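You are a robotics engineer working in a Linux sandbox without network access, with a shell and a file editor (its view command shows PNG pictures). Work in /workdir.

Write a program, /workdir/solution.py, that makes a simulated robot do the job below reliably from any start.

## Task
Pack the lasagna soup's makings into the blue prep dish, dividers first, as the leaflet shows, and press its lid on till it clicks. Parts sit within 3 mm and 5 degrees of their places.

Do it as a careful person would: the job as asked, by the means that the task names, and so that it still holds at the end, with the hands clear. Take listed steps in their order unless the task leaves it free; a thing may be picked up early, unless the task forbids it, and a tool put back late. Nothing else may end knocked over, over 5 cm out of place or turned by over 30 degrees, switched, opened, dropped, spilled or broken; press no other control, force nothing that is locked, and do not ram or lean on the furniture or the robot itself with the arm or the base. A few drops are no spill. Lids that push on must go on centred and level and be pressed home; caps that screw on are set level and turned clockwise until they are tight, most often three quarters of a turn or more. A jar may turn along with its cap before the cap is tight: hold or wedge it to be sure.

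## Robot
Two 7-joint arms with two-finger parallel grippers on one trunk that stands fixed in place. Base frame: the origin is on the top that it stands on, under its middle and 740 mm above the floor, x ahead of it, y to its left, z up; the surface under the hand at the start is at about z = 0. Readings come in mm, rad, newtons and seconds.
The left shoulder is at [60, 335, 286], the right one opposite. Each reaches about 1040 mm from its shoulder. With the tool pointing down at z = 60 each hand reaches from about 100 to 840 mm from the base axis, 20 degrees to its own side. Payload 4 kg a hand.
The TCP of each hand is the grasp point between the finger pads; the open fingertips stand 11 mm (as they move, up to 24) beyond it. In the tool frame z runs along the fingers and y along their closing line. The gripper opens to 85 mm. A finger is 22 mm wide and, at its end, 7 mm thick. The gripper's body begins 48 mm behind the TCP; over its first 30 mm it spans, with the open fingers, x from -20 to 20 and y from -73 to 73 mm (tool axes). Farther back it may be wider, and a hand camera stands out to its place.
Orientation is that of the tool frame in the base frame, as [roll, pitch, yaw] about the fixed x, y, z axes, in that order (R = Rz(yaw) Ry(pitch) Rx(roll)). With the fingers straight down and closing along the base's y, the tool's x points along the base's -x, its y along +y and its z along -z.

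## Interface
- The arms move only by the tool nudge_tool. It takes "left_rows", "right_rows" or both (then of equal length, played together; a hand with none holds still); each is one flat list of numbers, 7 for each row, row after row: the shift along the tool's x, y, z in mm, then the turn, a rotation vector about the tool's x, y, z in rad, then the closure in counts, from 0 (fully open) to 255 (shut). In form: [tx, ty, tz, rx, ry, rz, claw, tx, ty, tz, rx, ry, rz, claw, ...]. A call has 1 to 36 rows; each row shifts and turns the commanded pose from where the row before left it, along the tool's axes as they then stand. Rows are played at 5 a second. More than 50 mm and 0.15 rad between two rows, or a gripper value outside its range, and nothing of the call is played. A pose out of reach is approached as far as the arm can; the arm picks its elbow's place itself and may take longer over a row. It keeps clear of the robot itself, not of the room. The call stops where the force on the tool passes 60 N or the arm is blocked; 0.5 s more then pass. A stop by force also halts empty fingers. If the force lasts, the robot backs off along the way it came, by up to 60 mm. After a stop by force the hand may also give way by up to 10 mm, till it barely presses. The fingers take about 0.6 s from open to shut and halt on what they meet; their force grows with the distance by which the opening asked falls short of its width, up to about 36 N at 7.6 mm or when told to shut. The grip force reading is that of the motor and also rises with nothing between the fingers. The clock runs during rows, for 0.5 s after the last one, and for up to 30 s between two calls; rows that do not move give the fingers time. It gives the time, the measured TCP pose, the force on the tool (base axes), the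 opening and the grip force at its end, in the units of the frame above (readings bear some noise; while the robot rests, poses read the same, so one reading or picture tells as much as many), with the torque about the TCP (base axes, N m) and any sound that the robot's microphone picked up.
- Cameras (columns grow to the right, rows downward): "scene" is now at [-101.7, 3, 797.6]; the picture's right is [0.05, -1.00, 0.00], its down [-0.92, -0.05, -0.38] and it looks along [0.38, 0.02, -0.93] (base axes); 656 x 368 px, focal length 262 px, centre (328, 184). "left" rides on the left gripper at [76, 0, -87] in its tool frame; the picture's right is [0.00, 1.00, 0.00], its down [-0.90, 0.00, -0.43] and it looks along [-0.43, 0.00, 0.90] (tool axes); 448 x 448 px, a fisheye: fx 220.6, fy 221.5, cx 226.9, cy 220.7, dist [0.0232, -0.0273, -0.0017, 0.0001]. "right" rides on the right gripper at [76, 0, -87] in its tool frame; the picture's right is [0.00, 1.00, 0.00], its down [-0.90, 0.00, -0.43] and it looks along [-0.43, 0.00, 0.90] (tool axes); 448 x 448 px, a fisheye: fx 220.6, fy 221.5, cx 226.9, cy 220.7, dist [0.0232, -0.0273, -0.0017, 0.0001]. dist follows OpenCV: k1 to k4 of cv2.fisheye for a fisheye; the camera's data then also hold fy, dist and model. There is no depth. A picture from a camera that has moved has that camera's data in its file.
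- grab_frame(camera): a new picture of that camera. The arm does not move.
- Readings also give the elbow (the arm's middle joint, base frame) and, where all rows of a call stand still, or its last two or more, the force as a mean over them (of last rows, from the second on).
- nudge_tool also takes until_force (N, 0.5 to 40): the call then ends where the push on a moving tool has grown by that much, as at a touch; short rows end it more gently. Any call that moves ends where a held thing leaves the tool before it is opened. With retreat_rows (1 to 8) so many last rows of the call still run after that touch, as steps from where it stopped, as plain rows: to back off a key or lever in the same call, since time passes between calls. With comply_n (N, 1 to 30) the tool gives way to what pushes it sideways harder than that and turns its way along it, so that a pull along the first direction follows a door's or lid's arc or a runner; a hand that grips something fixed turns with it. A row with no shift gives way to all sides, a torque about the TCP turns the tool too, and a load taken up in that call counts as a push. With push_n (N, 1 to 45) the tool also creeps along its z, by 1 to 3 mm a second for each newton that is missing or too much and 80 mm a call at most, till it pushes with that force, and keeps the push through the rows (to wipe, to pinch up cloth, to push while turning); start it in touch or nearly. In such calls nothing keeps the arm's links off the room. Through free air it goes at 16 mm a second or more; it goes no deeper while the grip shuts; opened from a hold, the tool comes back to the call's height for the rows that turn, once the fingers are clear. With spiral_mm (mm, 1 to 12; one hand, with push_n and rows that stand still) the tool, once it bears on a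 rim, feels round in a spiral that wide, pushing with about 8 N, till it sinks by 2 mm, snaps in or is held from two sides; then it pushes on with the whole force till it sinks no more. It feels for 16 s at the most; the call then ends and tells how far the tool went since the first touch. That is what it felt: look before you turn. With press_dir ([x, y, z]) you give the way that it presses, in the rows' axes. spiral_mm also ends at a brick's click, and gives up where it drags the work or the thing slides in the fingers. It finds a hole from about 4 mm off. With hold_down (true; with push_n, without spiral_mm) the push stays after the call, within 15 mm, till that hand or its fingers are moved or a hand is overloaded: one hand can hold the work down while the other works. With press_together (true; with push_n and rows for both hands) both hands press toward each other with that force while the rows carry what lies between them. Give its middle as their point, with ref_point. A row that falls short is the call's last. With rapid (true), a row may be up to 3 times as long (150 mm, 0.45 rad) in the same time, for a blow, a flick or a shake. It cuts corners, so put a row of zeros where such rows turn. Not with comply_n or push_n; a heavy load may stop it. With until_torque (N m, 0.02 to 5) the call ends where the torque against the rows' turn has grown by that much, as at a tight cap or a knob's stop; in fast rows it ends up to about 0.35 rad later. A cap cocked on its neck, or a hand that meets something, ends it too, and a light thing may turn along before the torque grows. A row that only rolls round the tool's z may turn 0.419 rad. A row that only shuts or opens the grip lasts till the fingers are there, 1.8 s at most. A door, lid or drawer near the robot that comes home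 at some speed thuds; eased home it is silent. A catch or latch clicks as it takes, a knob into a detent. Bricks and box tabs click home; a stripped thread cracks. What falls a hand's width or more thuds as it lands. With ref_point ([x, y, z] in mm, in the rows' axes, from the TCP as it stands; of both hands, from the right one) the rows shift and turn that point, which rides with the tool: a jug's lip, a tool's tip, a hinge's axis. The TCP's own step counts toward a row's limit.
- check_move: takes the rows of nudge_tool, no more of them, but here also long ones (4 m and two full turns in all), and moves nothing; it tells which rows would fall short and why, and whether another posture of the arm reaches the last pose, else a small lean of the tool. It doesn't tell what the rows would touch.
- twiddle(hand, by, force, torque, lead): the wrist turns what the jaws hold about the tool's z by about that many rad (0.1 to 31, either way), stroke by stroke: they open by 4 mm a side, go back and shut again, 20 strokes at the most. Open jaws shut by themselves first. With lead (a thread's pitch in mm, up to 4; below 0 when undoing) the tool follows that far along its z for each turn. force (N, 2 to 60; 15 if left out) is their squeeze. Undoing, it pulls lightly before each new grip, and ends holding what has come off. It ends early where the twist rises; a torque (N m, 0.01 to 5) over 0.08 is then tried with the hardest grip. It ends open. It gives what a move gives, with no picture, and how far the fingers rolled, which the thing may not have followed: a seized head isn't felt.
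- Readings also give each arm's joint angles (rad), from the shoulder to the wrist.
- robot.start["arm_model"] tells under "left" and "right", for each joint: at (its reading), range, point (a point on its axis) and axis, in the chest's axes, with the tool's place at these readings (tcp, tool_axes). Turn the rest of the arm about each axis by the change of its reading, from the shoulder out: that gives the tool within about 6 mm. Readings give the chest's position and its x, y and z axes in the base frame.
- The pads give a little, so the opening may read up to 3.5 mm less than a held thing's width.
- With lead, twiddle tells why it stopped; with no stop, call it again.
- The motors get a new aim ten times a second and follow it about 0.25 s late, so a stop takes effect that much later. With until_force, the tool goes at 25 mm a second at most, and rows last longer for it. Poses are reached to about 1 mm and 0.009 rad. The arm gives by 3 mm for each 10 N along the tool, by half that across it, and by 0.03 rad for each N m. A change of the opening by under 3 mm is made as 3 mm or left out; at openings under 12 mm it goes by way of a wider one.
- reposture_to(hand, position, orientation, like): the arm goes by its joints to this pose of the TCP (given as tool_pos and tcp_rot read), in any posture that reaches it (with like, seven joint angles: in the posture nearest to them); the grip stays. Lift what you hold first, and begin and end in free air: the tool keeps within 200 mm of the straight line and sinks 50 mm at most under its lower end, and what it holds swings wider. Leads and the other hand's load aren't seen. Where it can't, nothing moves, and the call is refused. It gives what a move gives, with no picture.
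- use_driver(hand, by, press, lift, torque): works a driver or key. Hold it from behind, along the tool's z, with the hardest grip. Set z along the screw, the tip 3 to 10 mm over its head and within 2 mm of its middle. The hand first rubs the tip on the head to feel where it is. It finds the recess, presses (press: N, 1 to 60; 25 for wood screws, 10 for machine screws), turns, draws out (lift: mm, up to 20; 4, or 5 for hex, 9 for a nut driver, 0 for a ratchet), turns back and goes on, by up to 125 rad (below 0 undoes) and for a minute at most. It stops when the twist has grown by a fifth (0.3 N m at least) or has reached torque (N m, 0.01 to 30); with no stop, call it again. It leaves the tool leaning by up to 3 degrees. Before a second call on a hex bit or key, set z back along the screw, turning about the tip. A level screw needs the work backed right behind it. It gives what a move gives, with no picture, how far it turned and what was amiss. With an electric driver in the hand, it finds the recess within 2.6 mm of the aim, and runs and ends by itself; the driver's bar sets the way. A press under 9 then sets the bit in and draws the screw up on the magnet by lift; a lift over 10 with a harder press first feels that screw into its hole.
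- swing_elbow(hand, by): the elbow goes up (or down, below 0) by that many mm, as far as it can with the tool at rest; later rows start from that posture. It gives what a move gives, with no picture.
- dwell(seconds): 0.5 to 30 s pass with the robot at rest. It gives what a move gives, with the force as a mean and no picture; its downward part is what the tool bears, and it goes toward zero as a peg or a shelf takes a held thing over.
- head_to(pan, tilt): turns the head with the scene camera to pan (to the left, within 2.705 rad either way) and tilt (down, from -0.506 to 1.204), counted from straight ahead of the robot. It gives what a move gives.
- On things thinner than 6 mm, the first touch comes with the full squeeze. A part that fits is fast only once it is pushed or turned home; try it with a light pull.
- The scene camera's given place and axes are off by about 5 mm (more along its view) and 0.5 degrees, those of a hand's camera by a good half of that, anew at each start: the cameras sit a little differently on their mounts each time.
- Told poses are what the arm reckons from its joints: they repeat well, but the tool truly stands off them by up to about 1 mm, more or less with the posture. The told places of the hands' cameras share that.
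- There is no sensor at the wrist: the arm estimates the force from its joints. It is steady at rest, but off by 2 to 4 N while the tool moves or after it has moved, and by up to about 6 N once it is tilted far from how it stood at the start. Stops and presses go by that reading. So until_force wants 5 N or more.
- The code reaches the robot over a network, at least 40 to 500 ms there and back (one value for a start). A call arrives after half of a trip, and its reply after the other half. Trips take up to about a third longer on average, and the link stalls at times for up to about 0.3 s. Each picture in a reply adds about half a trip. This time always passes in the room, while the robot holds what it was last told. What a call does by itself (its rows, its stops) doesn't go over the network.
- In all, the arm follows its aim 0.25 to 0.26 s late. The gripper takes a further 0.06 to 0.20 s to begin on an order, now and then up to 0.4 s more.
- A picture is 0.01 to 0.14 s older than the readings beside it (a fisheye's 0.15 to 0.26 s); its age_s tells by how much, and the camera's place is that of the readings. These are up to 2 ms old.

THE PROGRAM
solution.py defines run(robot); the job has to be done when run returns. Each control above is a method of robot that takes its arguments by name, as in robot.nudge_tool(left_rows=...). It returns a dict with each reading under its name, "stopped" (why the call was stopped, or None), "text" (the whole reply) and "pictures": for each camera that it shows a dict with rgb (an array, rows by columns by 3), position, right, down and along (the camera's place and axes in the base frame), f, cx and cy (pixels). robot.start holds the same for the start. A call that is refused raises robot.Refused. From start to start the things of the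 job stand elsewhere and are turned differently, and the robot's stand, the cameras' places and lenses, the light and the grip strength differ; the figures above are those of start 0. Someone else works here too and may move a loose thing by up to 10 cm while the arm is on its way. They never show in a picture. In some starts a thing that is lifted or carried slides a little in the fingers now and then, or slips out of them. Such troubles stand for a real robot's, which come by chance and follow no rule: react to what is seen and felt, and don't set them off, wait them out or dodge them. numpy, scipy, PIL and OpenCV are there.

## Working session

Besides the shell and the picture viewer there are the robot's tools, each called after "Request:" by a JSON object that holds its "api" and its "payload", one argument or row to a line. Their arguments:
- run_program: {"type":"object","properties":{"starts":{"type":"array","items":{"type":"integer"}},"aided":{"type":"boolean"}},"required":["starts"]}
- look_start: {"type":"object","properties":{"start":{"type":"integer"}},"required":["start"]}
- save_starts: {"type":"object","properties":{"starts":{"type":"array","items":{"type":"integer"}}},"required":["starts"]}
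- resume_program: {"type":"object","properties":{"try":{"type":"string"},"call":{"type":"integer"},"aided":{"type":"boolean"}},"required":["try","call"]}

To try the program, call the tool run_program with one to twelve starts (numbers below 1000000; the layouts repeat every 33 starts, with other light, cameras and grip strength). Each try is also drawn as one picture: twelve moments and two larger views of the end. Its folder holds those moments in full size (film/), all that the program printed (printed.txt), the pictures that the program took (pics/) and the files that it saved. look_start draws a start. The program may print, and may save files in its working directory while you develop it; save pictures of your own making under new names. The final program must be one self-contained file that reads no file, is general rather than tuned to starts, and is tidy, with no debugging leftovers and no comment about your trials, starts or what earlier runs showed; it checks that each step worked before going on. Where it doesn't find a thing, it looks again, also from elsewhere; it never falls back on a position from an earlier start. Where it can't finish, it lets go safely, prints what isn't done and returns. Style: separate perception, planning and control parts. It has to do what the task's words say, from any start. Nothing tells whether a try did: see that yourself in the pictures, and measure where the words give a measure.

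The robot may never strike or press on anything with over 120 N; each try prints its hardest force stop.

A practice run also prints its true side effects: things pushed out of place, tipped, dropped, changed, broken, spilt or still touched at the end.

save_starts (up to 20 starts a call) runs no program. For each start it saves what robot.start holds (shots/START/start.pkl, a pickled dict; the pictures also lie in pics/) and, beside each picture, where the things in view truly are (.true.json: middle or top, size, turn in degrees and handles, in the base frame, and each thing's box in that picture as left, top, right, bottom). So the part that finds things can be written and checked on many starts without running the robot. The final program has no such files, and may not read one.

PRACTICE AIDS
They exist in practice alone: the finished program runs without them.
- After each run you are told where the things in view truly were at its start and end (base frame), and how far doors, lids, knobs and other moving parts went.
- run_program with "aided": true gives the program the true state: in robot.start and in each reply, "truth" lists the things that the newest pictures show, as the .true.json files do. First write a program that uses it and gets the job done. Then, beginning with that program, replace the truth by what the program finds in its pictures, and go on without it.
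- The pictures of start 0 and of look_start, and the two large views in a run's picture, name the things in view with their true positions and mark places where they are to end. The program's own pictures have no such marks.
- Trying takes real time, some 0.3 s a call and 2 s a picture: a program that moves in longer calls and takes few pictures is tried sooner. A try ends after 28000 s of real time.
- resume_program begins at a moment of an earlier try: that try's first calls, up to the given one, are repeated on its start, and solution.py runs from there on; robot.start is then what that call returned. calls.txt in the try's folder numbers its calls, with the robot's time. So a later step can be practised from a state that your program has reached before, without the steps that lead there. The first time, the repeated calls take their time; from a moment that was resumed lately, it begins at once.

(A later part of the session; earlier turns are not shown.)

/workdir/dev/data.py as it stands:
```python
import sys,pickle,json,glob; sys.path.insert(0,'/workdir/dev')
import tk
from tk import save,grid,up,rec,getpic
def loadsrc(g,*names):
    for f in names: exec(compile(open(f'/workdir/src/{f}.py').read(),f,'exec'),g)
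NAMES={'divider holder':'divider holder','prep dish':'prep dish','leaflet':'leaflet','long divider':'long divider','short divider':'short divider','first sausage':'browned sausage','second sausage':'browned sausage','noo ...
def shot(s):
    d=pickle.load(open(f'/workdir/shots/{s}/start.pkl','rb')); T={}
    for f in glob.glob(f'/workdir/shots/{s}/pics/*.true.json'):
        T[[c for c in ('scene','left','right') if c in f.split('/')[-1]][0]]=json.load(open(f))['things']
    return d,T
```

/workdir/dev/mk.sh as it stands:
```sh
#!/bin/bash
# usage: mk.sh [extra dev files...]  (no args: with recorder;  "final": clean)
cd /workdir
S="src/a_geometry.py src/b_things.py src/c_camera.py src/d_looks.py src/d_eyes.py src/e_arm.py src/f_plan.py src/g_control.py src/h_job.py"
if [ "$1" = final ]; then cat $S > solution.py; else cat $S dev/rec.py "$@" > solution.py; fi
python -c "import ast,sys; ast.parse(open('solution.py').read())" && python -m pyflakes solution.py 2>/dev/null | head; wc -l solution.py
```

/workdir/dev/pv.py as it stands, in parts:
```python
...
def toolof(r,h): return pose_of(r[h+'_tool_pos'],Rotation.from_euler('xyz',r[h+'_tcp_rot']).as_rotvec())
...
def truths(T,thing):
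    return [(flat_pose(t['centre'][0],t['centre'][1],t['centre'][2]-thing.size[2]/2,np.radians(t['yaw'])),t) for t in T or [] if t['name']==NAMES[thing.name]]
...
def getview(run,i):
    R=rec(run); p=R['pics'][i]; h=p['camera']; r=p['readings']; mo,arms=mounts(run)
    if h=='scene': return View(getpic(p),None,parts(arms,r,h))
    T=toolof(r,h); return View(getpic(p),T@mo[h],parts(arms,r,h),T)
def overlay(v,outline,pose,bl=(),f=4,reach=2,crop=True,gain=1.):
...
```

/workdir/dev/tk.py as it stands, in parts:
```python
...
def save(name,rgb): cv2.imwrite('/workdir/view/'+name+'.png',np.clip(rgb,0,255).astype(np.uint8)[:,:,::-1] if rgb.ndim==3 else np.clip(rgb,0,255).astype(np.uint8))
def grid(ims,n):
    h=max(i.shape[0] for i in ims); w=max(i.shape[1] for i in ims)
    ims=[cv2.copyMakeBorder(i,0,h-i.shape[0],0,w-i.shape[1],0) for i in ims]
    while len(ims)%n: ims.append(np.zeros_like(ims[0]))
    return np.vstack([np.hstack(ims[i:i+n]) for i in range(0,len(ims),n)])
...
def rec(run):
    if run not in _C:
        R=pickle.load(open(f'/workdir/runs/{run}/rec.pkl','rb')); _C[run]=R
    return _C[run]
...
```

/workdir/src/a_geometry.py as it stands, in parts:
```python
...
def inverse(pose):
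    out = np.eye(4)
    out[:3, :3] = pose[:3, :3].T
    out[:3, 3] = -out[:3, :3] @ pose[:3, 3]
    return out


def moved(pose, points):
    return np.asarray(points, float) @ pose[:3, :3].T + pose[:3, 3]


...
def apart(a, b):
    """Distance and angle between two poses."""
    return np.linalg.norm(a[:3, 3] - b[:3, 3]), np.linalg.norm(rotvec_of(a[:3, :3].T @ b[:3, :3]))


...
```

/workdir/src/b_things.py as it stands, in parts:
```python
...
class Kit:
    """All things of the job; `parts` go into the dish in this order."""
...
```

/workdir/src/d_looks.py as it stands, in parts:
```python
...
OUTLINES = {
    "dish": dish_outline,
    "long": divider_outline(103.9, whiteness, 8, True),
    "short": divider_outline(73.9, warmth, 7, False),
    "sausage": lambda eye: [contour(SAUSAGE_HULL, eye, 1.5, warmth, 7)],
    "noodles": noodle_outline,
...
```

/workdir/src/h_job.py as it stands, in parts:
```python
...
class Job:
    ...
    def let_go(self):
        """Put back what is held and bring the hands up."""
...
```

Request:
{"api": "run_program", "payload": {
  "starts": [105],
  "aided": true
}}

```text
start 105: the program ran to its end; ended at 158 s after 89 calls; force stops 0; side effects: none; picture: runs/028_start105/film.png
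truly, at the start (base frame, mm): prep dish middle [405.0, 32.0, 29.0], turned 103.0 degrees; long divider middle [228.0, -247.0, 30.0], turned -120.0 degrees; short divider middle [186.0, -223.0, 30.0], turned -120.0 degrees; browned sausage middle [514.0, 395.0, 19.0], turned -110.0 degrees; browned sausage middle [560.0, 375.0, 19.0], turned -115.0 degrees; lasagna noodle bundle middle [342.0, 293.0, 13.0], turned 49.0 degrees; onion tub middle [518.0, 209.0, 21.0], turned -107.0 degrees; spinach tub middle [234.0, 65.0, 21.0], turned -143.0 degrees; dish lid middle [428.0, -381.0, 17.0], turned 77.0 degrees; leaflet middle [673.0, 47.0, 133.0], turned -88.0 degrees; divider holder middle [207.0, -235.0, 10.0], turned -120.0 degrees; oblong plate middle [537.0, 385.0, 6.0], turned -113.0 degrees
truly, at the end (base frame, mm): prep dish middle [405.0, 32.0, 29.0], turned 103.0 degrees; long divider middle [405.0, 32.0, 30.0], turned 103.0 degrees; short divider middle [398.0, 61.0, 30.0], turned -167.0 degrees; browned sausage middle [359.0, -9.0, 20.0], turned 113.0 degrees; browned sausage middle [560.0, 375.0, 19.0], turned -115.0 degrees; lasagna noodle bundle middle [342.0, 293.0, 13.0], turned 49.0 degrees; onion tub middle [518.0, 209.0, 21.0], turned -107.0 degrees; spinach tub middle [234.0, 65.0, 21.0], turned -143.0 degrees; dish lid middle [428.0, -381.0, 17.0], turned 77.0 degrees; leaflet middle [673.0, 47.0, 133.0], turned -88.0 degrees; divider holder middle [207.0, -235.0, 10.0], turned -120.0 degrees; oblong plate middle [537.0, 385.0, 6.0], turned -113.0 degrees
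first sausage: the left arm was stopped on its way
first sausage: no hand gets to it
first sausage: no hand gets to it
first sausage: no hand gets to it
first sausage: no hand gets to it
first sausage: no hand gets to it
Not finished: too many setbacks with the first sausage. Not in place: first sausage, second sausage, noodle bundle, onion tub, spinach tub, lid.
TRUE long(0.0,0.0,0|0,0) shor(0.3,0.2,0|0,0) saus(8.4,0.0,0|10,180) saus(8.4,32.0,0|10,180) nood(306.5,40.7,-6|-54,0) onio(188.8,-77.0,-6|0,0) spin(141.3,137.6,-6|0,0) lid(-407.6,70.5,-50|-26,0)
cpu 9 pics 15
```

```bash
cd /workdir; cat > dev/goon.py <<'E'
_insist=Job.insist
def insist(self,step,thing):
    try: return _insist(self,step,thing)
    except Unfinished as e:
        print('SKIP',e); self.let_go()
        if thing.is_divider: raise
Job.insist=insist
TRIES=3
E
dev/mk.sh dev/goon.py
```

```text
1745 solution.py
```

Request:
{"api": "run_program", "payload": {
  "starts": [1,2,3,4,5,6,7,9,11,13,14,15],
  "aided": true
}}

```text
start 1: the program ran to its end; ended at 414 s after 237 calls; force stops 0; side effects: none; picture: runs/029_start1/film.png
truly, at the start (base frame, mm): prep dish middle [302.0, -6.0, 29.0], turned 147.0 degrees; long divider middle [220.0, -315.0, 30.0], turned -56.0 degrees; short divider middle [180.0, -342.0, 30.0], turned -56.0 degrees; browned sausage middle [448.0, 303.0, 19.0], turned -105.0 degrees; browned sausage middle [495.0, 287.0, 19.0], turned -110.0 degrees; lasagna noodle bundle middle [194.0, 181.0, 13.0], turned -165.0 degrees; onion tub middle [287.0, 313.0, 21.0], turned -45.0 degrees; spinach tub middle [495.0, 105.0, 21.0], turned 161.0 degrees; dish lid middle [387.0, -335.0, 17.0], turned 90.0 degrees; leaflet middle [680.0,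 -62.0, 133.0], turned -91.0 degrees; oblong plate middle [472.0, 295.0, 6.0], turned -108.0 degrees; divider holder middle [200.0, -329.0, 10.0], turned -56.0 degrees
truly, at the end (base frame, mm): prep dish middle [301.0, -7.0, 29.0], turned 148.0 degrees; long divider middle [302.0, -7.0, 30.0], turned 148.0 degrees; short divider middle [276.0, 9.0, 30.0], turned -122.0 degrees; browned sausage middle [319.0, -45.0, 20.0], turned 148.0 degrees; browned sausage middle [305.0, -74.0, 20.0], turned 147.0 degrees; lasagna noodle bundle middle [354.0, 5.0, 19.0], turned 147.0 degrees; onion tub middle [223.0, -3.0, 27.0], turned -93.0 degrees; spinach tub middle [264.0, 61.0, 27.0], turned 143.0 degrees; dish lid middle [301.0, -7.0, 68.0], turned 147.0 degrees; divider holder middle [200.0, -329.0, 10.0], turned -56.0 degrees; leaflet middle [680.0, -62.0, 133.0], turned -91.0 degrees; oblong plate middle [472.0, 295.0, 6.0], turned -108.0 degrees
first sausage placed [2.75 0.  ]
second sausage placed [3.52 0.  ]
   eyes measure_in_dish spinach tub -> None pic 36
spinach tub placed None
second sausage placed [3.41 0.  ]
   eyes follow prep dish -> False pic 41
   eyes search  -> False pic 42
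lid: the dish is not to be seen
All is packed and the lid is on.
TRUE long(-0.8,-0.5,0|0,0) shor(-0.3,0.3,0|0,0) saus(-0.9,0.7,0|-1,0) saus(2.6,0.7,0|0,0) nood(-0.6,-0.3,0|-1,0) onio(0.2,0.1,0|0,0) spin(-0.5,0.4,0|0,0) lid(0.0,0.0,1|-1,0)
cpu 19 pics 48

start 2: the program ran to its end; ended at 485 s after 270 calls; force stops 0; side effects: none; picture: runs/029_start2/film.png
truly, at the start (base frame, mm): prep dish middle [332.0, 134.0, 29.0], turned 3.0 degrees; long divider middle [231.0, -149.0, 30.0], turned -80.0 degrees; short divider middle [183.0, -157.0, 30.0], turned -80.0 degrees; browned sausage middle [467.0, 461.0, 19.0], turned -87.0 degrees; browned sausage middle [517.0, 461.0, 19.0], turned -92.0 degrees; lasagna noodle bundle middle [250.0, 444.0, 13.0], turned -48.0 degrees; onion tub middle [362.0, 325.0, 21.0], turned 37.0 degrees; spinach tub middle [480.0, 278.0, 21.0], turned 145.0 degrees; dish lid middle [557.0, -257.0, 17.0], turned -167.0 degrees; oblong plate middle [492.0, 461.0, 6.0], turned -90.0 degrees; divider holder middle [207.0, -153.0, 10.0], turned -80.0 degrees; leaflet middle [671.0, 100.0, 133.0], turned -81.0 degrees
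truly, at the end (base frame, mm): prep dish middle [333.0, 134.0, 29.0], turned 3.0 degrees; long divider middle [333.0, 134.0, 30.0], turned 2.0 degrees; short divider middle [363.0, 135.0, 30.0], turned -87.0 degrees; browned sausage middle [292.0, 186.0, 20.0], turned -178.0 degrees; browned sausage middle [289.0, 153.0, 20.0], turned -178.0 degrees; lasagna noodle bundle middle [299.0, 94.0, 19.0], turned 3.0 degrees; onion tub middle [399.0, 173.0, 27.0], turned -8.0 degrees; spinach tub middle [401.0, 99.0, 27.0], turned 73.0 degrees; dish lid middle [333.0, 134.0, 67.0], turned -177.0 degrees; leaflet middle [671.0, 100.0, 133.0], turned -81.0 degrees; divider holder middle [207.0, -153.0, 10.0], turned -80.0 degrees; oblong plate middle [492.0, 461.0, 6.0], turned -90.0 degrees
long divider: caught 7 mm over its place
second sausage placed [4.01 0.02]
noodle bundle: it is not in the fingers
   eyes measure noodle bundle -> None pic 30
noodle bundle placed [4.91 0.  ]
second sausage placed [4.13 0.01]
noodle bundle placed [3.38 0.  ]
spinach tub placed [2.04 0.  ]
All is packed and the lid is on.
TRUE long(0.0,0.0,0|-1,0) shor(-0.6,-0.0,0|0,0) saus(-0.2,0.1,0|-1,0) saus(-4.9,-0.7,0|-1,0) nood(2.0,-0.2,0|0,0) onio(1.7,-1.8,0|0,0) spin(-1.7,1.0,0|0,0) lid(0.0,0.0,0|0,0)
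cpu 21 pics 53

start 3: the program ran to its end; ended at 340 s after 218 calls; force stops 0; side effects: none; picture: runs/029_start3/film.png
truly, at the start (base frame, mm): prep dish middle [398.0, 46.0, 29.0], turned -84.0 degrees; long divider middle [192.0, -186.0, 30.0], turned -120.0 degrees; short divider middle [150.0, -162.0, 30.0], turned -120.0 degrees; browned sausage middle [470.0, 367.0, 19.0], turned -79.0 degrees; browned sausage middle [519.0, 374.0, 19.0], turned -84.0 degrees; lasagna noodle bundle middle [310.0, 255.0, 13.0], turned 180.0 degrees; onion tub middle [168.0, 342.0, 21.0], turned 55.0 degrees; spinach tub middle [246.0, -8.0, 21.0], turned 153.0 degrees; dish lid middle [469.0, -362.0, 17.0], turned -172.0 degrees; leaflet middle [673.0, 30.0, 133.0], turned -82.0 degrees; divider holder middle [171.0, -174.0, 10.0], turned -120.0 degrees; oblong plate middle [494.0, 370.0, 6.0], turned -82.0 degrees
truly, at the end (base frame, mm): prep dish middle [398.0, 45.0, 29.0], turned -84.0 degrees; long divider middle [397.0, 45.0, 30.0], turned -84.0 degrees; short divider middle [400.0, 15.0, 30.0], turned 6.0 degrees; browned sausage middle [417.0, 87.0, 20.0], turned -84.0 degrees; browned sausage middle [447.0, 87.0, 20.0], turned -85.0 degrees; lasagna noodle bundle middle [356.0, 77.0, 19.0], turned 96.0 degrees; onion tub middle [441.0, -20.0, 27.0], turned 76.0 degrees; spinach tub middle [367.0, -26.0, 27.0], turned 114.0 degrees; dish lid middle [398.0, 45.0, 67.0], turned -84.0 degrees; leaflet middle [673.0, 30.0, 133.0], turned -82.0 degrees; divider holder middle [171.0, -174.0, 10.0], turned -120.0 degrees; oblong plate middle [494.0, 370.0, 6.0], turned -82.0 degrees
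first sausage placed [2.86 0.01]
second sausage placed [12.8  0. ]
first sausage placed [3.06 0.02]
   eyes measure_in_dish second sausage -> None pic 38
second sausage placed None
spinach tub placed [2.07 0.  ]
All is packed and the lid is on.
TRUE long(-0.1,-1.0,0|0,0) shor(-1.1,-0.0,0|0,0) saus(1.4,-0.9,0|-1,0) saus(-1.8,1.3,0|0,0) nood(1.8,-0.4,0|0,0) onio(2.2,-0.6,0|0,0) spin(-0.6,0.3,0|0,0) lid(-0.0,0.0,0|0,0)
cpu 18 pics 44

start 4: the program ran to its end; ended at 439 s after 270 calls; force stops 0; side effects: none; picture: runs/029_start4/film.png
truly, at the start (base frame, mm): prep dish middle [306.0, 160.0, 29.0], turned 178.0 degrees; long divider middle [246.0, -202.0, 30.0], turned -105.0 degrees; short divider middle [199.0, -189.0, 30.0], turned -105.0 degrees; browned sausage middle [324.0, 459.0, 19.0], turned -107.0 degrees; browned sausage middle [371.0, 442.0, 19.0], turned -112.0 degrees; lasagna noodle bundle middle [81.0, 462.0, 13.0], turned 47.0 degrees; onion tub middle [80.0, 217.0, 21.0], turned 79.0 degrees; spinach tub middle [194.0, 321.0, 21.0], turned -73.0 degrees; dish lid middle [415.0, -222.0, 17.0], turned -102.0 degrees; oblong plate middle [348.0, 450.0, 6.0], turned -110.0 degrees; divider holder middle [222.0, -196.0, 10.0], turned -105.0 degrees; leaflet middle [657.0, 73.0, 133.0], turned -91.0 degrees
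truly, at the end (base frame, mm): prep dish middle [306.0, 160.0, 29.0], turned 178.0 degrees; long divider middle [307.0, 160.0, 30.0], turned 178.0 degrees; short divider middle [277.0, 160.0, 30.0], turned -92.0 degrees; browned sausage middle [341.0, 137.0, 20.0], turned 177.0 degrees; browned sausage middle [340.0, 109.0, 20.0], turned 177.0 degrees; lasagna noodle bundle middle [349.0, 196.0, 19.0], turned -2.0 degrees; onion tub middle [237.0, 123.0, 27.0], turned -29.0 degrees; spinach tub middle [239.0, 200.0, 27.0], turned -126.0 degrees; dish lid middle [306.0, 160.0, 67.0], turned -2.0 degrees; oblong plate middle [348.0, 450.0, 6.0], turned -110.0 degrees; leaflet middle [657.0, 73.0, 133.0], turned -91.0 degrees; divider holder middle [222.0, -196.0, 10.0], turned -105.0 degrees
   eyes search  -> False pic 0
   heard thud call 79
first sausage: it is not in the fingers
first sausage: no hand gets to it
first sausage: no hand gets to it
SKIP too many setbacks with the first sausage
second sausage: it is not in the fingers
second sausage placed [4.23 0.01]
noodle bundle placed [5.07 0.  ]
   eyes measure spinach tub -> None pic 36
first sausage placed [5.11 0.01]
second sausage placed [3.26 0.01]
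noodle bundle placed [3.9 0. ]
lid: the right arm was stopped on its way
All is packed and the lid is on.
TRUE long(-1.0,-0.0,0|0,0) shor(1.0,1.0,0|0,0) saus(2.2,-4.2,-6|-1,36) saus(2.2,-0.2,0|-1,3) nood(-3.7,0.5,0|0,0) onio(-1.2,0.7,0|0,0) spin(0.5,0.0,0|0,0) lid(-0.0,-0.0,0|0,0)
cpu 20 pics 52

start 5: the program ran to its end; ended at 384 s after 222 calls; force stops 0; side effects: none; picture: runs/029_start5/film.png
truly, at the start (base frame, mm): prep dish middle [408.0, -68.0, 29.0], turned -76.0 degrees; long divider middle [176.0, -206.0, 30.0], turned -77.0 degrees; short divider middle [129.0, -217.0, 30.0], turned -77.0 degrees; browned sausage middle [466.0, 272.0, 19.0], turned -83.0 degrees; browned sausage middle [515.0, 275.0, 19.0], turned -88.0 degrees; lasagna noodle bundle middle [227.0, 308.0, 13.0], turned -138.0 degrees; onion tub middle [232.0, -16.0, 21.0], turned 80.0 degrees; spinach tub middle [105.0, 141.0, 21.0], turned 56.0 degrees; dish lid middle [382.0, -376.0, 17.0], turned 115.0 degrees; leaflet middle [679.0, -98.0, 133.0], turned -80.0 degrees; oblong plate middle [490.0, 273.0, 6.0], turned -86.0 degrees; divider holder middle [153.0, -212.0, 10.0], turned -77.0 degrees
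truly, at the end (base frame, mm): prep dish middle [407.0, -70.0, 29.0], turned -76.0 degrees; long divider middle [407.0, -70.0, 30.0], turned -76.0 degrees; short divider middle [414.0, -100.0, 30.0], turned 14.0 degrees; browned sausage middle [450.0, -22.0, 20.0], turned -77.0 degrees; browned sausage middle [419.0, -26.0, 20.0], turned -77.0 degrees; lasagna noodle bundle middle [362.0, -43.0, 19.0], turned 105.0 degrees; onion tub middle [460.0, -127.0, 27.0], turned -11.0 degrees; spinach tub middle [387.0, -145.0, 27.0], turned -35.0 degrees; dish lid middle [408.0, -70.0, 67.0], turned 104.0 degrees; leaflet middle [679.0, -98.0, 133.0], turned -80.0 degrees; divider holder middle [153.0, -212.0, 10.0], turned -77.0 degrees; oblong plate middle [490.0, 273.0, 6.0], turned -86.0 degrees
first sausage placed [2.22 0.01]
first sausage placed [2.77 0.02]
   eyes measure_in_dish second sausage -> None pic 39
second sausage placed None
All is packed and the lid is on.
TRUE long(0.0,-0.0,0|0,0) shor(-0.5,-0.8,0|0,0) saus(1.8,-0.7,0|-1,0) saus(-1.8,0.3,0|-1,0) nood(0.9,0.9,0|1,0) onio(0.3,-0.2,0|0,0) spin(0.3,0.4,0|0,0) lid(0.2,1.0,0|0,0)
cpu 18 pics 45

start 6: the program ran to its end; ended at 393 s after 236 calls; force stops 0; side effects: none; picture: runs/029_start6/film.png
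truly, at the start (base frame, mm): prep dish middle [405.0, 32.0, 29.0], turned 103.0 degrees; long divider middle [228.0, -247.0, 30.0], turned -120.0 degrees; short divider middle [187.0, -223.0, 30.0], turned -120.0 degrees; browned sausage middle [514.0, 395.0, 19.0], turned -110.0 degrees; browned sausage middle [560.0, 375.0, 19.0], turned -115.0 degrees; lasagna noodle bundle middle [342.0, 293.0, 13.0], turned 49.0 degrees; onion tub middle [518.0, 209.0, 21.0], turned -107.0 degrees; spinach tub middle [233.0, 65.0, 21.0], turned -143.0 degrees; dish lid middle [428.0, -380.0, 17.0], turned 77.0 degrees; leaflet middle [673.0, 47.0, 133.0], turned -88.0 degrees; divider holder middle [207.0, -235.0, 10.0], turned -120.0 degrees; oblong plate middle [537.0, 385.0, 6.0], turned -113.0 degrees
truly, at the end (base frame, mm): prep dish middle [404.0, 33.0, 29.0], turned 103.0 degrees; long divider middle [405.0, 33.0, 30.0], turned 103.0 degrees; short divider middle [398.0, 62.0, 30.0], turned -167.0 degrees; browned sausage middle [391.0, -7.0, 20.0], turned -76.0 degrees; browned sausage middle [360.0, -16.0, 20.0], turned 104.0 degrees; lasagna noodle bundle middle [451.0, 4.0, 19.0], turned -76.0 degrees; onion tub middle [352.0, 90.0, 27.0], turned -79.0 degrees; spinach tub middle [425.0, 107.0, 27.0], turned -143.0 degrees; dish lid middle [404.0, 33.0, 67.0], turned 103.0 degrees; leaflet middle [673.0, 47.0, 133.0], turned -88.0 degrees; divider holder middle [207.0, -235.0, 10.0], turned -120.0 degrees; oblong plate middle [537.0, 385.0, 6.0], turned -113.0 degrees
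first sausage placed [2.18 0.  ]
second sausage placed [3.89 0.  ]
   eyes measure spinach tub -> None pic 33
first sausage placed [2.02 0.01]
second sausage placed [3.05 0.  ]
All is packed and the lid is on.
TRUE long(-0.2,-1.0,0|0,0) shor(-0.7,0.4,0|0,0) saus(0.2,-0.1,0|1,0) saus(1.9,-0.3,0|1,0) nood(-0.8,-1.3,0|1,0) onio(-0.4,-0.6,0|0,0) spin(0.2,1.1,0|0,0) lid(0.0,-0.0,0|0,0)
cpu 19 pics 46

start 7: the program ran to its end; ended at 375 s after 229 calls; force stops 0; side effects: none; picture: runs/029_start7/film.png
truly, at the start (base frame, mm): prep dish middle [372.0, -66.0, 29.0], turned -75.0 degrees; long divider middle [294.0, -331.0, 30.0], turned -101.0 degrees; short divider middle [247.0, -322.0, 30.0], turned -101.0 degrees; browned sausage middle [339.0, 208.0, 19.0], turned -74.0 degrees; browned sausage middle [388.0, 219.0, 19.0], turned -79.0 degrees; lasagna noodle bundle middle [164.0, -57.0, 13.0], turned 103.0 degrees; onion tub middle [137.0, 141.0, 21.0], turned 94.0 degrees; spinach tub middle [189.0, 60.0, 21.0], turned 23.0 degrees; dish lid middle [485.0, -435.0, 17.0], turned 18.0 degrees; oblong plate middle [363.0, 213.0, 6.0], turned -77.0 degrees; leaflet middle [703.0, -23.0, 133.0], turned -90.0 degrees; divider holder middle [270.0, -326.0, 10.0], turned -101.0 degrees
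truly, at the end (base frame, mm): prep dish middle [373.0, -67.0, 29.0], turned -75.0 degrees; long divider middle [373.0, -66.0, 30.0], turned -75.0 degrees; short divider middle [380.0, -96.0, 30.0], turned -165.0 degrees; browned sausage middle [416.0, -16.0, 20.0], turned -75.0 degrees; browned sausage middle [385.0, -27.0, 20.0], turned -75.0 degrees; lasagna noodle bundle middle [326.0, -40.0, 19.0], turned 105.0 degrees; onion tub middle [426.0, -122.0, 27.0], turned 4.0 degrees; spinach tub middle [353.0, -141.0, 27.0], turned 23.0 degrees; dish lid middle [373.0, -67.0, 67.0], turned 105.0 degrees; divider holder middle [270.0, -326.0, 10.0], turned -101.0 degrees; oblong plate middle [363.0, 213.0, 6.0], turned -77.0 degrees; leaflet middle [703.0, -23.0, 133.0], turned -90.0 degrees
second sausage placed [4.41 0.01]
   eyes measure noodle bundle -> None pic 24
second sausage placed [4.19 0.  ]
spinach tub placed [2.37 0.  ]
All is packed and the lid is on.
TRUE long(-1.0,0.3,0|0,0) shor(-0.7,0.2,0|0,1) saus(-0.1,0.7,0|0,0) saus(2.5,-0.1,0|0,0) nood(-0.2,-0.4,0|0,0) onio(-0.1,-1.6,0|0,0) spin(-1.5,0.9,0|0,0) lid(0.0,0.0,0|0,0)
cpu 20 pics 47

start 9: the program ran to its end; ended at 609 s after 322 calls; force stops 0; side effects: none; picture: runs/029_start9/film.png
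truly, at the start (base frame, mm): prep dish middle [271.0, 12.0, 29.0], turned -100.0 degrees; long divider middle [257.0, -256.0, 30.0], turned -56.0 degrees; short divider middle [218.0, -283.0, 30.0], turned -56.0 degrees; browned sausage middle [434.0, 303.0, 19.0], turned -96.0 degrees; browned sausage middle [484.0, 295.0, 19.0], turned -101.0 degrees; lasagna noodle bundle middle [304.0, 469.0, 13.0], turned -141.0 degrees; onion tub middle [189.0, 337.0, 21.0], turned 178.0 degrees; spinach tub middle [486.0, 60.0, 21.0], turned -29.0 degrees; dish lid middle [555.0, -292.0, 17.0], turned -65.0 degrees; divider holder middle [238.0, -269.0, 10.0], turned -56.0 degrees; oblong plate middle [459.0, 299.0, 6.0], turned -99.0 degrees; leaflet middle [679.0, 79.0, 133.0], turned -90.0 degrees
truly, at the end (base frame, mm): prep dish middle [270.0, 9.0, 29.0], turned -100.0 degrees; long divider middle [270.0, 9.0, 30.0], turned -100.0 degrees; short divider middle [265.0, -21.0, 30.0], turned -10.0 degrees; browned sausage middle [330.0, 37.0, 20.0], turned -100.0 degrees; browned sausage middle [482.0, 287.0, 19.0], turned -98.0 degrees; lasagna noodle bundle middle [239.0, 50.0, 19.0], turned 80.0 degrees; onion tub middle [295.0, -64.0, 27.0], turned -177.0 degrees; spinach tub middle [221.0, -50.0, 27.0], turned 37.0 degrees; dish lid middle [269.0, 9.0, 68.0], turned -100.0 degrees; divider holder middle [237.0, -270.0, 10.0], turned -56.0 degrees; oblong plate middle [459.0, 299.0, 6.0], turned -99.0 degrees; leaflet middle [679.0, 79.0, 133.0], turned -90.0 degrees
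second sausage: it does not come to lie over its place
second sausage: it does not come to lie over its place
second sausage: it does not come to lie over its place
SKIP too many setbacks with the second sausage
noodle bundle placed [4.32 0.01]
second sausage placed [7.37 0.  ]
noodle bundle placed [2.64 0.01]
All is packed and the lid is on.
TRUE long(0.0,0.0,0|0,0) shor(0.3,-0.4,0|0,0) saus(0.0,0.2,0|0,0) saus(0.0,32.2,0|0,0) nood(3.0,0.4,0|0,0) onio(0.2,-0.8,0|0,0) spin(-1.0,1.0,0|0,0) lid(0.2,-1.0,1|0,0)
cpu 24 pics 65

start 11: the program ran to its end; ended at 346 s after 220 calls; force stops 0; side effects: none; picture: runs/029_start11/film.png
truly, at the start (base frame, mm): prep dish middle [189.0, -36.0, 29.0], turned 78.0 degrees; long divider middle [203.0, -306.0, 30.0], turned -100.0 degrees; short divider middle [155.0, -298.0, 30.0], turned -100.0 degrees; browned sausage middle [365.0, 374.0, 19.0], turned -111.0 degrees; browned sausage middle [410.0, 354.0, 19.0], turned -116.0 degrees; lasagna noodle bundle middle [146.0, 143.0, 13.0], turned -176.0 degrees; onion tub middle [240.0, 297.0, 21.0], turned 104.0 degrees; spinach tub middle [291.0, 195.0, 21.0], turned 164.0 degrees; dish lid middle [369.0, -348.0, 17.0], turned 98.0 degrees; leaflet middle [627.0, -49.0, 133.0], turned -92.0 degrees; oblong plate middle [387.0, 364.0, 6.0], turned -114.0 degrees; divider holder middle [179.0, -302.0, 10.0], turned -100.0 degrees
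truly, at the end (base frame, mm): prep dish middle [189.0, -36.0, 29.0], turned 77.0 degrees; long divider middle [189.0, -36.0, 30.0], turned 77.0 degrees; short divider middle [196.0, -6.0, 30.0], turned 167.0 degrees; browned sausage middle [158.0, -70.0, 20.0], turned 77.0 degrees; browned sausage middle [128.0, -60.0, 20.0], turned 77.0 degrees; lasagna noodle bundle middle [219.0, -77.0, 19.0], turned -102.0 degrees; onion tub middle [167.0, 39.0, 27.0], turned 17.0 degrees; spinach tub middle [241.0, 22.0, 27.0], turned 137.0 degrees; dish lid middle [189.0, -35.0, 68.0], turned -103.0 degrees; divider holder middle [179.0, -302.0, 10.0], turned -100.0 degrees; leaflet middle [627.0, -49.0, 133.0], turned -92.0 degrees
second sausage placed [2.85 0.01]
noodle bundle placed [6.63 0.  ]
first sausage placed [2.31 0.01]
noodle bundle placed [4.5 0. ]
All is packed and the lid is on.
TRUE long(0.0,0.0,0|0,0) shor(-0.1,-0.8,0|-0,0) saus(0.9,0.0,0|0,0) saus(-2.1,0.6,0|0,0) nood(4.8,-0.5,0|1,0) onio(-0.1,0.3,0|0,0) spin(0.4,0.1,0|0,0) lid(1.0,0.2,1|0,0)
cpu 18 pics 44

start 13: the program ran to its end; ended at 360 s after 236 calls; force stops 0; side effects: none; picture: runs/029_start13/film.png
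truly, at the start (base frame, mm): prep dish middle [325.0, -51.0, 29.0], turned -67.0 degrees; long divider middle [228.0, -318.0, 30.0], turned -126.0 degrees; short divider middle [190.0, -290.0, 30.0], turned -126.0 degrees; browned sausage middle [483.0, 284.0, 19.0], turned -54.0 degrees; browned sausage middle [525.0, 311.0, 19.0], turned -59.0 degrees; lasagna noodle bundle middle [276.0, 267.0, 13.0], turned -177.0 degrees; onion tub middle [369.0, 137.0, 21.0], turned -160.0 degrees; spinach tub middle [502.0, 137.0, 21.0], turned -78.0 degrees; dish lid middle [410.0, -369.0, 17.0], turned -97.0 degrees; oblong plate middle [504.0, 298.0, 6.0], turned -57.0 degrees; leaflet middle [668.0, -67.0, 133.0], turned -91.0 degrees; divider holder middle [209.0, -304.0, 10.0], turned -126.0 degrees
truly, at the end (base frame, mm): prep dish middle [325.0, -51.0, 29.0], turned -67.0 degrees; long divider middle [325.0, -51.0, 30.0], turned -67.0 degrees; short divider middle [337.0, -79.0, 30.0], turned -157.0 degrees; browned sausage middle [360.0, 5.0, 20.0], turned -67.0 degrees; browned sausage middle [331.0, -9.0, 20.0], turned -67.0 degrees; lasagna noodle bundle middle [276.0, -30.0, 19.0], turned 113.0 degrees; onion tub middle [387.0, -99.0, 27.0], turned 178.0 degrees; spinach tub middle [317.0, -128.0, 27.0], turned -40.0 degrees; dish lid middle [325.0, -51.0, 68.0], turned -67.0 degrees; divider holder middle [209.0, -304.0, 10.0], turned -126.0 degrees; leaflet middle [668.0, -67.0, 133.0], turned -91.0 degrees; oblong plate middle [504.0, 298.0, 6.0], turned -57.0 degrees
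second sausage placed [3.29 0.  ]
second sausage placed [2.59 0.  ]
spinach tub placed [2. 0.]
lid: it is not in the fingers
All is packed and the lid is on.
TRUE long(0.0,-0.0,0|0,0) shor(0.1,-0.5,0|0,1) saus(0.1,0.1,0|0,0) saus(1.7,-0.1,0|0,0) nood(-0.5,1.1,0|0,0) onio(0.1,0.5,0|0,0) spin(0.2,0.6,0|0,0) lid(0.0,-0.0,1|0,0)
cpu 21 pics 48

start 14: the program ran to its end; ended at 342 s after 226 calls; force stops 0; side effects: none; picture: runs/029_start14/film.png
truly, at the start (base frame, mm): prep dish middle [410.0, 166.0, 29.0], turned -87.0 degrees; long divider middle [291.0, -213.0, 30.0], turned -102.0 degrees; short divider middle [244.0, -203.0, 30.0], turned -102.0 degrees; browned sausage middle [448.0, 480.0, 19.0], turned -117.0 degrees; browned sausage middle [491.0, 455.0, 19.0], turned -122.0 degrees; lasagna noodle bundle middle [200.0, 402.0, 13.0], turned -2.0 degrees; onion tub middle [234.0, 19.0, 21.0], turned 128.0 degrees; spinach tub middle [190.0, 264.0, 21.0], turned 180.0 degrees; dish lid middle [574.0, -287.0, 17.0], turned 117.0 degrees; oblong plate middle [469.0, 467.0, 6.0], turned -120.0 degrees; leaflet middle [632.0, 81.0, 133.0], turned -89.0 degrees; divider holder middle [268.0, -208.0, 10.0], turned -102.0 degrees
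truly, at the end (base frame, mm): prep dish middle [409.0, 164.0, 29.0], turned -87.0 degrees; long divider middle [410.0, 164.0, 30.0], turned -87.0 degrees; short divider middle [411.0, 134.0, 30.0], turned 3.0 degrees; browned sausage middle [462.0, 203.0, 20.0], turned -87.0 degrees; browned sausage middle [430.0, 202.0, 20.0], turned -87.0 degrees; lasagna noodle bundle middle [370.0, 195.0, 19.0], turned -88.0 degrees; onion tub middle [450.0, 97.0, 27.0], turned 116.0 degrees; spinach tub middle [374.0, 95.0, 27.0], turned 156.0 degrees; dish lid middle [409.0, 164.0, 67.0], turned 93.0 degrees; leaflet middle [632.0, 81.0, 133.0], turned -89.0 degrees; oblong plate middle [469.0, 467.0, 6.0], turned -120.0 degrees; divider holder middle [268.0, -208.0, 10.0], turned -102.0 degrees
noodle bundle placed [6.18 0.01]
   eyes measure spinach tub -> None pic 33
   eyes measure_in_dish second sausage -> None pic 40
second sausage placed None
noodle bundle placed [3.89 0.01]
All is packed and the lid is on.
TRUE long(0.1,1.0,0|0,0) shor(0.4,-0.1,0|0,0) saus(1.8,1.0,0|0,0) saus(1.2,1.0,0|0,0) nood(5.0,0.7,0|-1,0) onio(1.1,0.3,0|0,0) spin(-1.1,0.3,0|0,0) lid(0.0,0.0,0|0,0)
cpu 19 pics 46

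start 15: the program ran to its end; ended at 331 s after 219 calls; force stops 0; side effects: none; picture: runs/029_start15/film.png
truly, at the start (base frame, mm): prep dish middle [357.0, 25.0, 29.0], turned -78.0 degrees; long divider middle [171.0, -109.0, 30.0], turned -121.0 degrees; short divider middle [130.0, -84.0, 30.0], turned -121.0 degrees; browned sausage middle [369.0, 343.0, 19.0], turned -101.0 degrees; browned sausage middle [417.0, 331.0, 19.0], turned -106.0 degrees; lasagna noodle bundle middle [178.0, 408.0, 13.0], turned 148.0 degrees; onion tub middle [234.0, 202.0, 21.0], turned 123.0 degrees; spinach tub middle [195.0, 107.0, 21.0], turned 52.0 degrees; dish lid middle [442.0, -287.0, 17.0], turned -88.0 degrees; oblong plate middle [393.0, 337.0, 6.0], turned -104.0 degrees; leaflet middle [625.0, 142.0, 133.0], turned -94.0 degrees; divider holder middle [150.0, -97.0, 10.0], turned -121.0 degrees
truly, at the end (base frame, mm): prep dish middle [357.0, 23.0, 29.0], turned -78.0 degrees; long divider middle [357.0, 23.0, 30.0], turned -78.0 degrees; short divider middle [363.0, -7.0, 30.0], turned -168.0 degrees; browned sausage middle [402.0, 71.0, 20.0], turned -79.0 degrees; browned sausage middle [370.0, 64.0, 20.0], turned -78.0 degrees; lasagna noodle bundle middle [310.0, 53.0, 19.0], turned 101.0 degrees; onion tub middle [407.0, -36.0, 27.0], turned 59.0 degrees; spinach tub middle [334.0, -51.0, 27.0], turned -11.0 degrees; dish lid middle [357.0, 23.0, 67.0], turned -78.0 degrees; divider holder middle [150.0, -96.0, 10.0], turned -121.0 degrees; leaflet middle [625.0, 142.0, 133.0], turned -94.0 degrees; oblong plate middle [393.0, 337.0, 6.0], turned -104.0 degrees
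   eyes measure_in_dish second sausage -> None pic 21
second sausage placed None
noodle bundle placed [2.29 0.02]
All is packed and the lid is on.
TRUE long(-0.0,0.0,0|0,0) shor(-0.4,-0.6,0|0,0) saus(0.4,-0.0,0|-1,0) saus(0.6,-0.8,0|0,0) nood(-1.1,-1.7,0|-1,0) onio(1.0,-0.9,0|0,0) spin(-0.2,0.4,0|0,0) lid(-0.0,0.0,0|0,0)
cpu 18 pics 43
```

```bash
cd /workdir/dev; cat > s13.py <<'E'
from pv import *
import os
kit=Kit(); by={t.name:t for t in kit.things}
def runs(pre): return sorted((os.path.basename(d) for p in pre.split(',') for d in glob.glob(f'/workdir/runs/{p}_*')),key=lambda r:int(r.split('start')[1]))
if __name__=='__main__':
  for name in sys.argv[2:]:
    t=by[name]; print(name)
    for run in runs(sys.argv[1]):
        R=rec(run); ev=[e for e in R['events'] if e['name']==name]
        for a,b in zip(ev,ev[1:]):
            if a['kind']=='measure_grip' and b['kind']=='measure_in_dish' and a['result'] is not None:
                p,p2=R['pics'][a['pic']],R['pics'][b['pic']]; D=truths(p['truth'],kit.dish)[0][0]; G=inverse(D@t.place); h=p['camera']
                tool=toolof(p['readings'],h); est=tool@inverse(a['result']); De=[e for e in R['events'] if e['pic']==a['pic'] and e['kind']=='follow'][0]['pose']
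                def c(T,ref): x=min((x for _,x in truths(T,t)),key=lambda x:np.linalg.norm(x['centre']-ref[:3,3])); return moved(G,x['centre'])-[0,0,t.size[2]/2],x['tilt']
                rel=[(kw,r) for n,kw,r in R['calls'][p['call']:p2['call']] if n=='nudge_tool']
                print(run[-7:],h[0],'cam',np.sign((G@tool)[0,0]),'grip',a['result'][:3,3].round(1),'est',(moved(inverse(De@t.place)@est,[0,0,t.size[2]/2])-[0,0,t.size[2]/2]).round(1),'true',c(p['truth'],est)[0].round(1),c(p['truth'],est)[1],'low',c(rel[1][1]['truth'],est)[0].round(1),'end',c(p2['truth'],D@t.place)[0][:2].round(1),'seen',None if b['result'] is None else (G@b['result'])[:3,3].round(1))
E
python s13.py 029 'first sausage' 'second sausage' 'noodle bundle' | sed 's/  */ /g; s/\[ /[/g; s/start//'
```

```text
first sausage
_1 l cam 1.0 grip [-0. 0.1 41.1] est [2.5 -0.1 64.5] true [1.2 0.8 64. ] 8 low [1.2 0.8 36. ] end [-1.6 1.4] seen [-2.8 1. -3.6]
_2 l cam 1.0 grip [-0.1 0. 41.4] est [2.5 -0.2 63.8] true [2.8 0.9 63. ] 6 low [1.8 -0. 36. ] end [0.8 0. ] seen [1.4 -0.2 0. ]
_3 l cam -1.0 grip [0.3 -0.1 41.4] est [-1.9 0. 64.6] true [-0.5 0.3 64. ] 6 low [-1.6 -0.6 36. ] end [1.4 -0.9] seen [2.5 -1.5 0. ]
_4 l cam 1.0 grip [0.9 0. 41.4] est [3.6 -0.9 87.5] true [3.1 -0.2 87. ] 6 low [2.3 -6.2 -0. ] end [2.2 -4.2] seen [3.6 -4.4 0. ]
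_5 l cam -1.0 grip [1. -0.2 41.4] est [-1.7 -0.3 64.5] true [-0.1 -0.2 64. ] 6 low [-0.1 -0.2 36. ] end [0.9 -0.4] seen [2.3 -1.7 -3.6]
_6 l cam -1.0 grip [-0.4 -0. 42.2] est [-2.2 0. 63.9] true [-2. -0.6 64. ] 6 low [-1.8 0.3 36. ] end [0.2 -0.1] seen [1.7 -0.7 -3. ]
_7 l cam 1.0 grip [0.4 0.1 41.4] est [2.5 -0.2 65. ] true [1.8 0.2 64. ] 6 low [1.8 0.2 36. ] end [0.8 0.5] seen [-1.6 0.2 -2.8]
_9 l cam -1.0 grip [0. -0.2 41.4] est [-2. 0.4 64.5] true [0. 0.2 64. ] 6 low [-1. 0.1 36. ] end [1. 0.4] seen [2.4 -0.4 -3.2]
11 l cam -1.0 grip [1.6 0.1 39.6] est [-2.3 0.2 64.7] true [-0.3 1.2 65. ] 5 low [-0.3 1.2 39. ] end [1.8 0.7] seen [3. -0.4 -4.1]
13 l cam 1.0 grip [0.9 -0.1 41.4] est [2.3 -0.3 64.7] true [1. -0.3 64. ] 6 low [1.4 0.6 36. ] end [-0.8 0.5] seen [-2.7 -0.3 -2.7]
14 l cam -1.0 grip [-0.1 0.1 41.4] est [-1.7 -0.2 64.4] true [-0.2 0.1 64. ] 6 low [-1.2 0.1 36. ] end [0.8 0. ] seen [1.2 -0.1 -2.9]
15 l cam 1.0 grip [0.8 -0.1 41.4] est [2.5 -0.9 64.6] true [1.4 -0.2 64. ] 6 low [1.4 -0.2 36. ] end [-0.6 0.2] seen [-1.5 -1. -3.2]
second sausage
_1 l cam 1.0 grip [2.6 0. 47.3] est [2. 0.3 64.3] true [3. 0.6 70. ] 0 low [3. 0.6 36. ] end [3. 0.6] seen [3.7 2. 0. ]
_2 l cam 1.0 grip [-0.9 0.8 36.5] est [1.6 -0.2 64.8] true [-0.9 0.1 60. ] 12 low [-0.9 0.1 37. ] end [-4.9 0.3] seen [-2.6 0. 0. ]
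_3 l cam -1.0 grip [1.1 0.3 45.9] est [-2.4 0.1 64.4] true [-3.9 0.5 68. ] 2 low [-3. -0.6 35. ] end [-1.8 1.3] seen [4. 11.8 0. ]
_4 l cam 1.0 grip [1.9 -0.2 46.5] est [1.6 0.2 64.2] true [2.2 0.8 69. ] 1 low [3.2 0.8 35. ] end [2.2 -0.2] seen [4.1 -0.9 0. ]
_5 l cam -1.0 grip [1.5 0.3 44.8] est [-1.6 -0.7 64.1] true [-1.8 0.3 67. ] 3 low [-3. -0.4 35. ] end [-1.8 0.3] seen [-0.7 0.9 0. ]
_6 l cam 1.0 grip [1.6 0. 46.6] est [2.3 0.3 64.2] true [1.9 -0.3 69. ] 2 low [2.9 -0.6 35. ] end [1.9 -0.3] seen [3.5 0.6 -0. ]
_7 l cam 1.0 grip [0.6 -0.4 45.8] est [2.3 0.3 64.8] true [3.7 0.7 68. ] 2 low [3.4 -0.3 35. ] end [3.4 -0.3] seen [4.1 1.7 0. ]
_9 l cam -1.0 grip [0.3 -0.2 35.6] est [-6.5 0.8 92.4] true [-2.5 0.3 86. ] 5 low [1. 32.4 0. ] end [1. 32.4] seen [-0.3 -7.4 0. ]
11 l cam -1.0 grip [2.8 0.1 47.2] est [-1.9 0.3 64.3] true [-2.7 1. 70. ] 0 low [-1.7 1.3 35. ] end [-2.7 1. ] seen [-2. 0.8 0. ]
13 l cam 1.0 grip [2.5 -0.2 46.3] est [2.7 0. 64. ] true [2.1 0.9 69. ] 1 low [1.7 -0.1 35. ] end [1.7 -0.1] seen [2.2 0.9 -0. ]
14 l cam -1.0 grip [0.2 0.2 41.4] est [-1.8 -0.2 64.7] true [-0.9 0.1 64. ] 6 low [-1.9 0.1 37. ] end [0.1 0. ] seen [0.9 1.2 0. ]
15 l cam 1.0 grip [1. -0.1 41.4] est [2.2 0.2 64.6] true [0.8 0.2 64. ] 6 low [1.8 0. 36. ] end [-0.4 -0.6] seen None
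noodle bundle
_1 r cam 1.0 grip [-0.1 -0.1 40.3] est [0.6 0.6 59.2] true [0.4 0.5 62. ] 0 low [0.4 0.5 31. ] end [0.4 0.5] seen [0.2 0.8 0. ]
_2 l cam 1.0 grip [-9.3 0.1 46.1] est [0.2 -0.6 58.6] true [3. -0.2 63. ] 0 low [2. -0.2 29. ] end [3. 0.8] seen [5.3 0.7 0. ]
_3 r cam -1.0 grip [0.1 -0.2 40.6] est [-0. -0.2 58.8] true [-0.3 -1.2 62. ] 1 low [0.8 -0.3 31. ] end [0.8 -0.3] seen [0.7 -1.1 0. ]
_4 l cam -1.0 grip [-31. -0. 37.2] est [0.3 -0.3 59.5] true [-2.7 0.6 62. ] 1 low [-2.7 0.6 37. ] end [-3.7 0.5] seen [-3. 0.9 0. ]
_5 r cam -1.0 grip [-0.9 0.6 40.7] est [-0.1 0. 58.9] true [-0.3 0.1 62. ] 1 low [-0.1 1.1 31. ] end [-0.1 1.1] seen [-0.4 0.7 0. ]
_6 r cam 1.0 grip [-0.3 -0.4 40. ] est [-0.4 0. 58.9] true [-0.6 -0.3 61. ] 0 low [-0.8 -1.3 31. ] end [0.1 -1.5] seen [-1.1 -1.4 -0. ]
_7 l cam 1.0 grip [-0.5 -0.3 40.5] est [0.9 -0.4 59. ] true [1.7 -0.9 61. ] 0 low [0.7 -0.7 30. ] end [1. 0.3] seen [0.4 0.6 0. ]
_9 l cam 1.0 grip [-22. -0.3 40.7] est [0.1 -0.8 59.2] true [2.2 -0.8 63. ] 0 low [2. 0.2 31. ] end [3. 0.4] seen [4.7 0.4 0. ]
11 l cam 1.0 grip [-32.1 0. 38.2] est [0. -0.4 58.7] true [2.2 -0.3 62. ] 0 low [2.2 -0.3 36. ] end [4.1 0.1] seen [5.2 -0.1 0. ]
13 r cam -1.0 grip [-0.8 0.9 40.1] est [-0.3 0.2 59.1] true [-0.5 1.1 62. ] 0 low [-0.5 1.1 31. ] end [-0.5 1.1] seen [-0.4 1.3 -0. ]
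14 l cam 1.0 grip [-34.8 -0.1 37.4] est [-0.1 0. 59.2] true [4. -0.3 62. ] 0 low [3. -0.2 37. ] end [4.9 -0.3] seen [5. 0.1 0. ]
15 r cam -1.0 grip [7.2 0. 42.5] est [-0.2 0.1 59.1] true [-1.9 -0.5 65. ] 3 low [-0.9 -0.8 34. ] end [-2.1 -1.5] seen [-2. -1.4 -0. ]
```

```bash
cd /workdir/dev; cat > v6.py <<'E'
from pv import *
# v6.py kind name run... : overlay at the TRUE pose for last event of that kind
kit=Kit(); by={t.name:t for t in kit.things}; kind,name=sys.argv[1:3]; t=by[name]; ims=[]
for a in sys.argv[3:]:
    run,_,k=a.partition(':'); R=rec(run); e=[e for e in R['events'] if e['name']==name and e['kind']==kind][int(k or 0)]; p=R['pics'][e['pic']]; v=getview(run,e['pic']); r=e['result']
    est=v.tool@inverse(r) if kind=='measure_grip' else r if isinstance(r,np.ndarray) else e['pose']
    q,T=min(truths(p['truth'],t),key=lambda x:apart(x[0],est)[0]); ims.append(overlay(v,OUTLINES[t.shape],q,f=3,reach=4))
save('a',grid(ims,len(ims)))
E
python v6.py measure_grip 'noodle bundle' 029_start13:-1 029_start14:-1; cp ../view/a.png /tmp/a1.png; python v6.py measure_in_dish 'second sausage' 029_start3:0 029_start3:1 029_start7:0 029_start7:1 029_start15:0;  python -c "
from data import *
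import cv2
save('a',grid([cv2.imread(f)[:,:,::-1] for f in ('/tmp/a1.png','../view/a.png')],1))"
```

```text
(no output)
```

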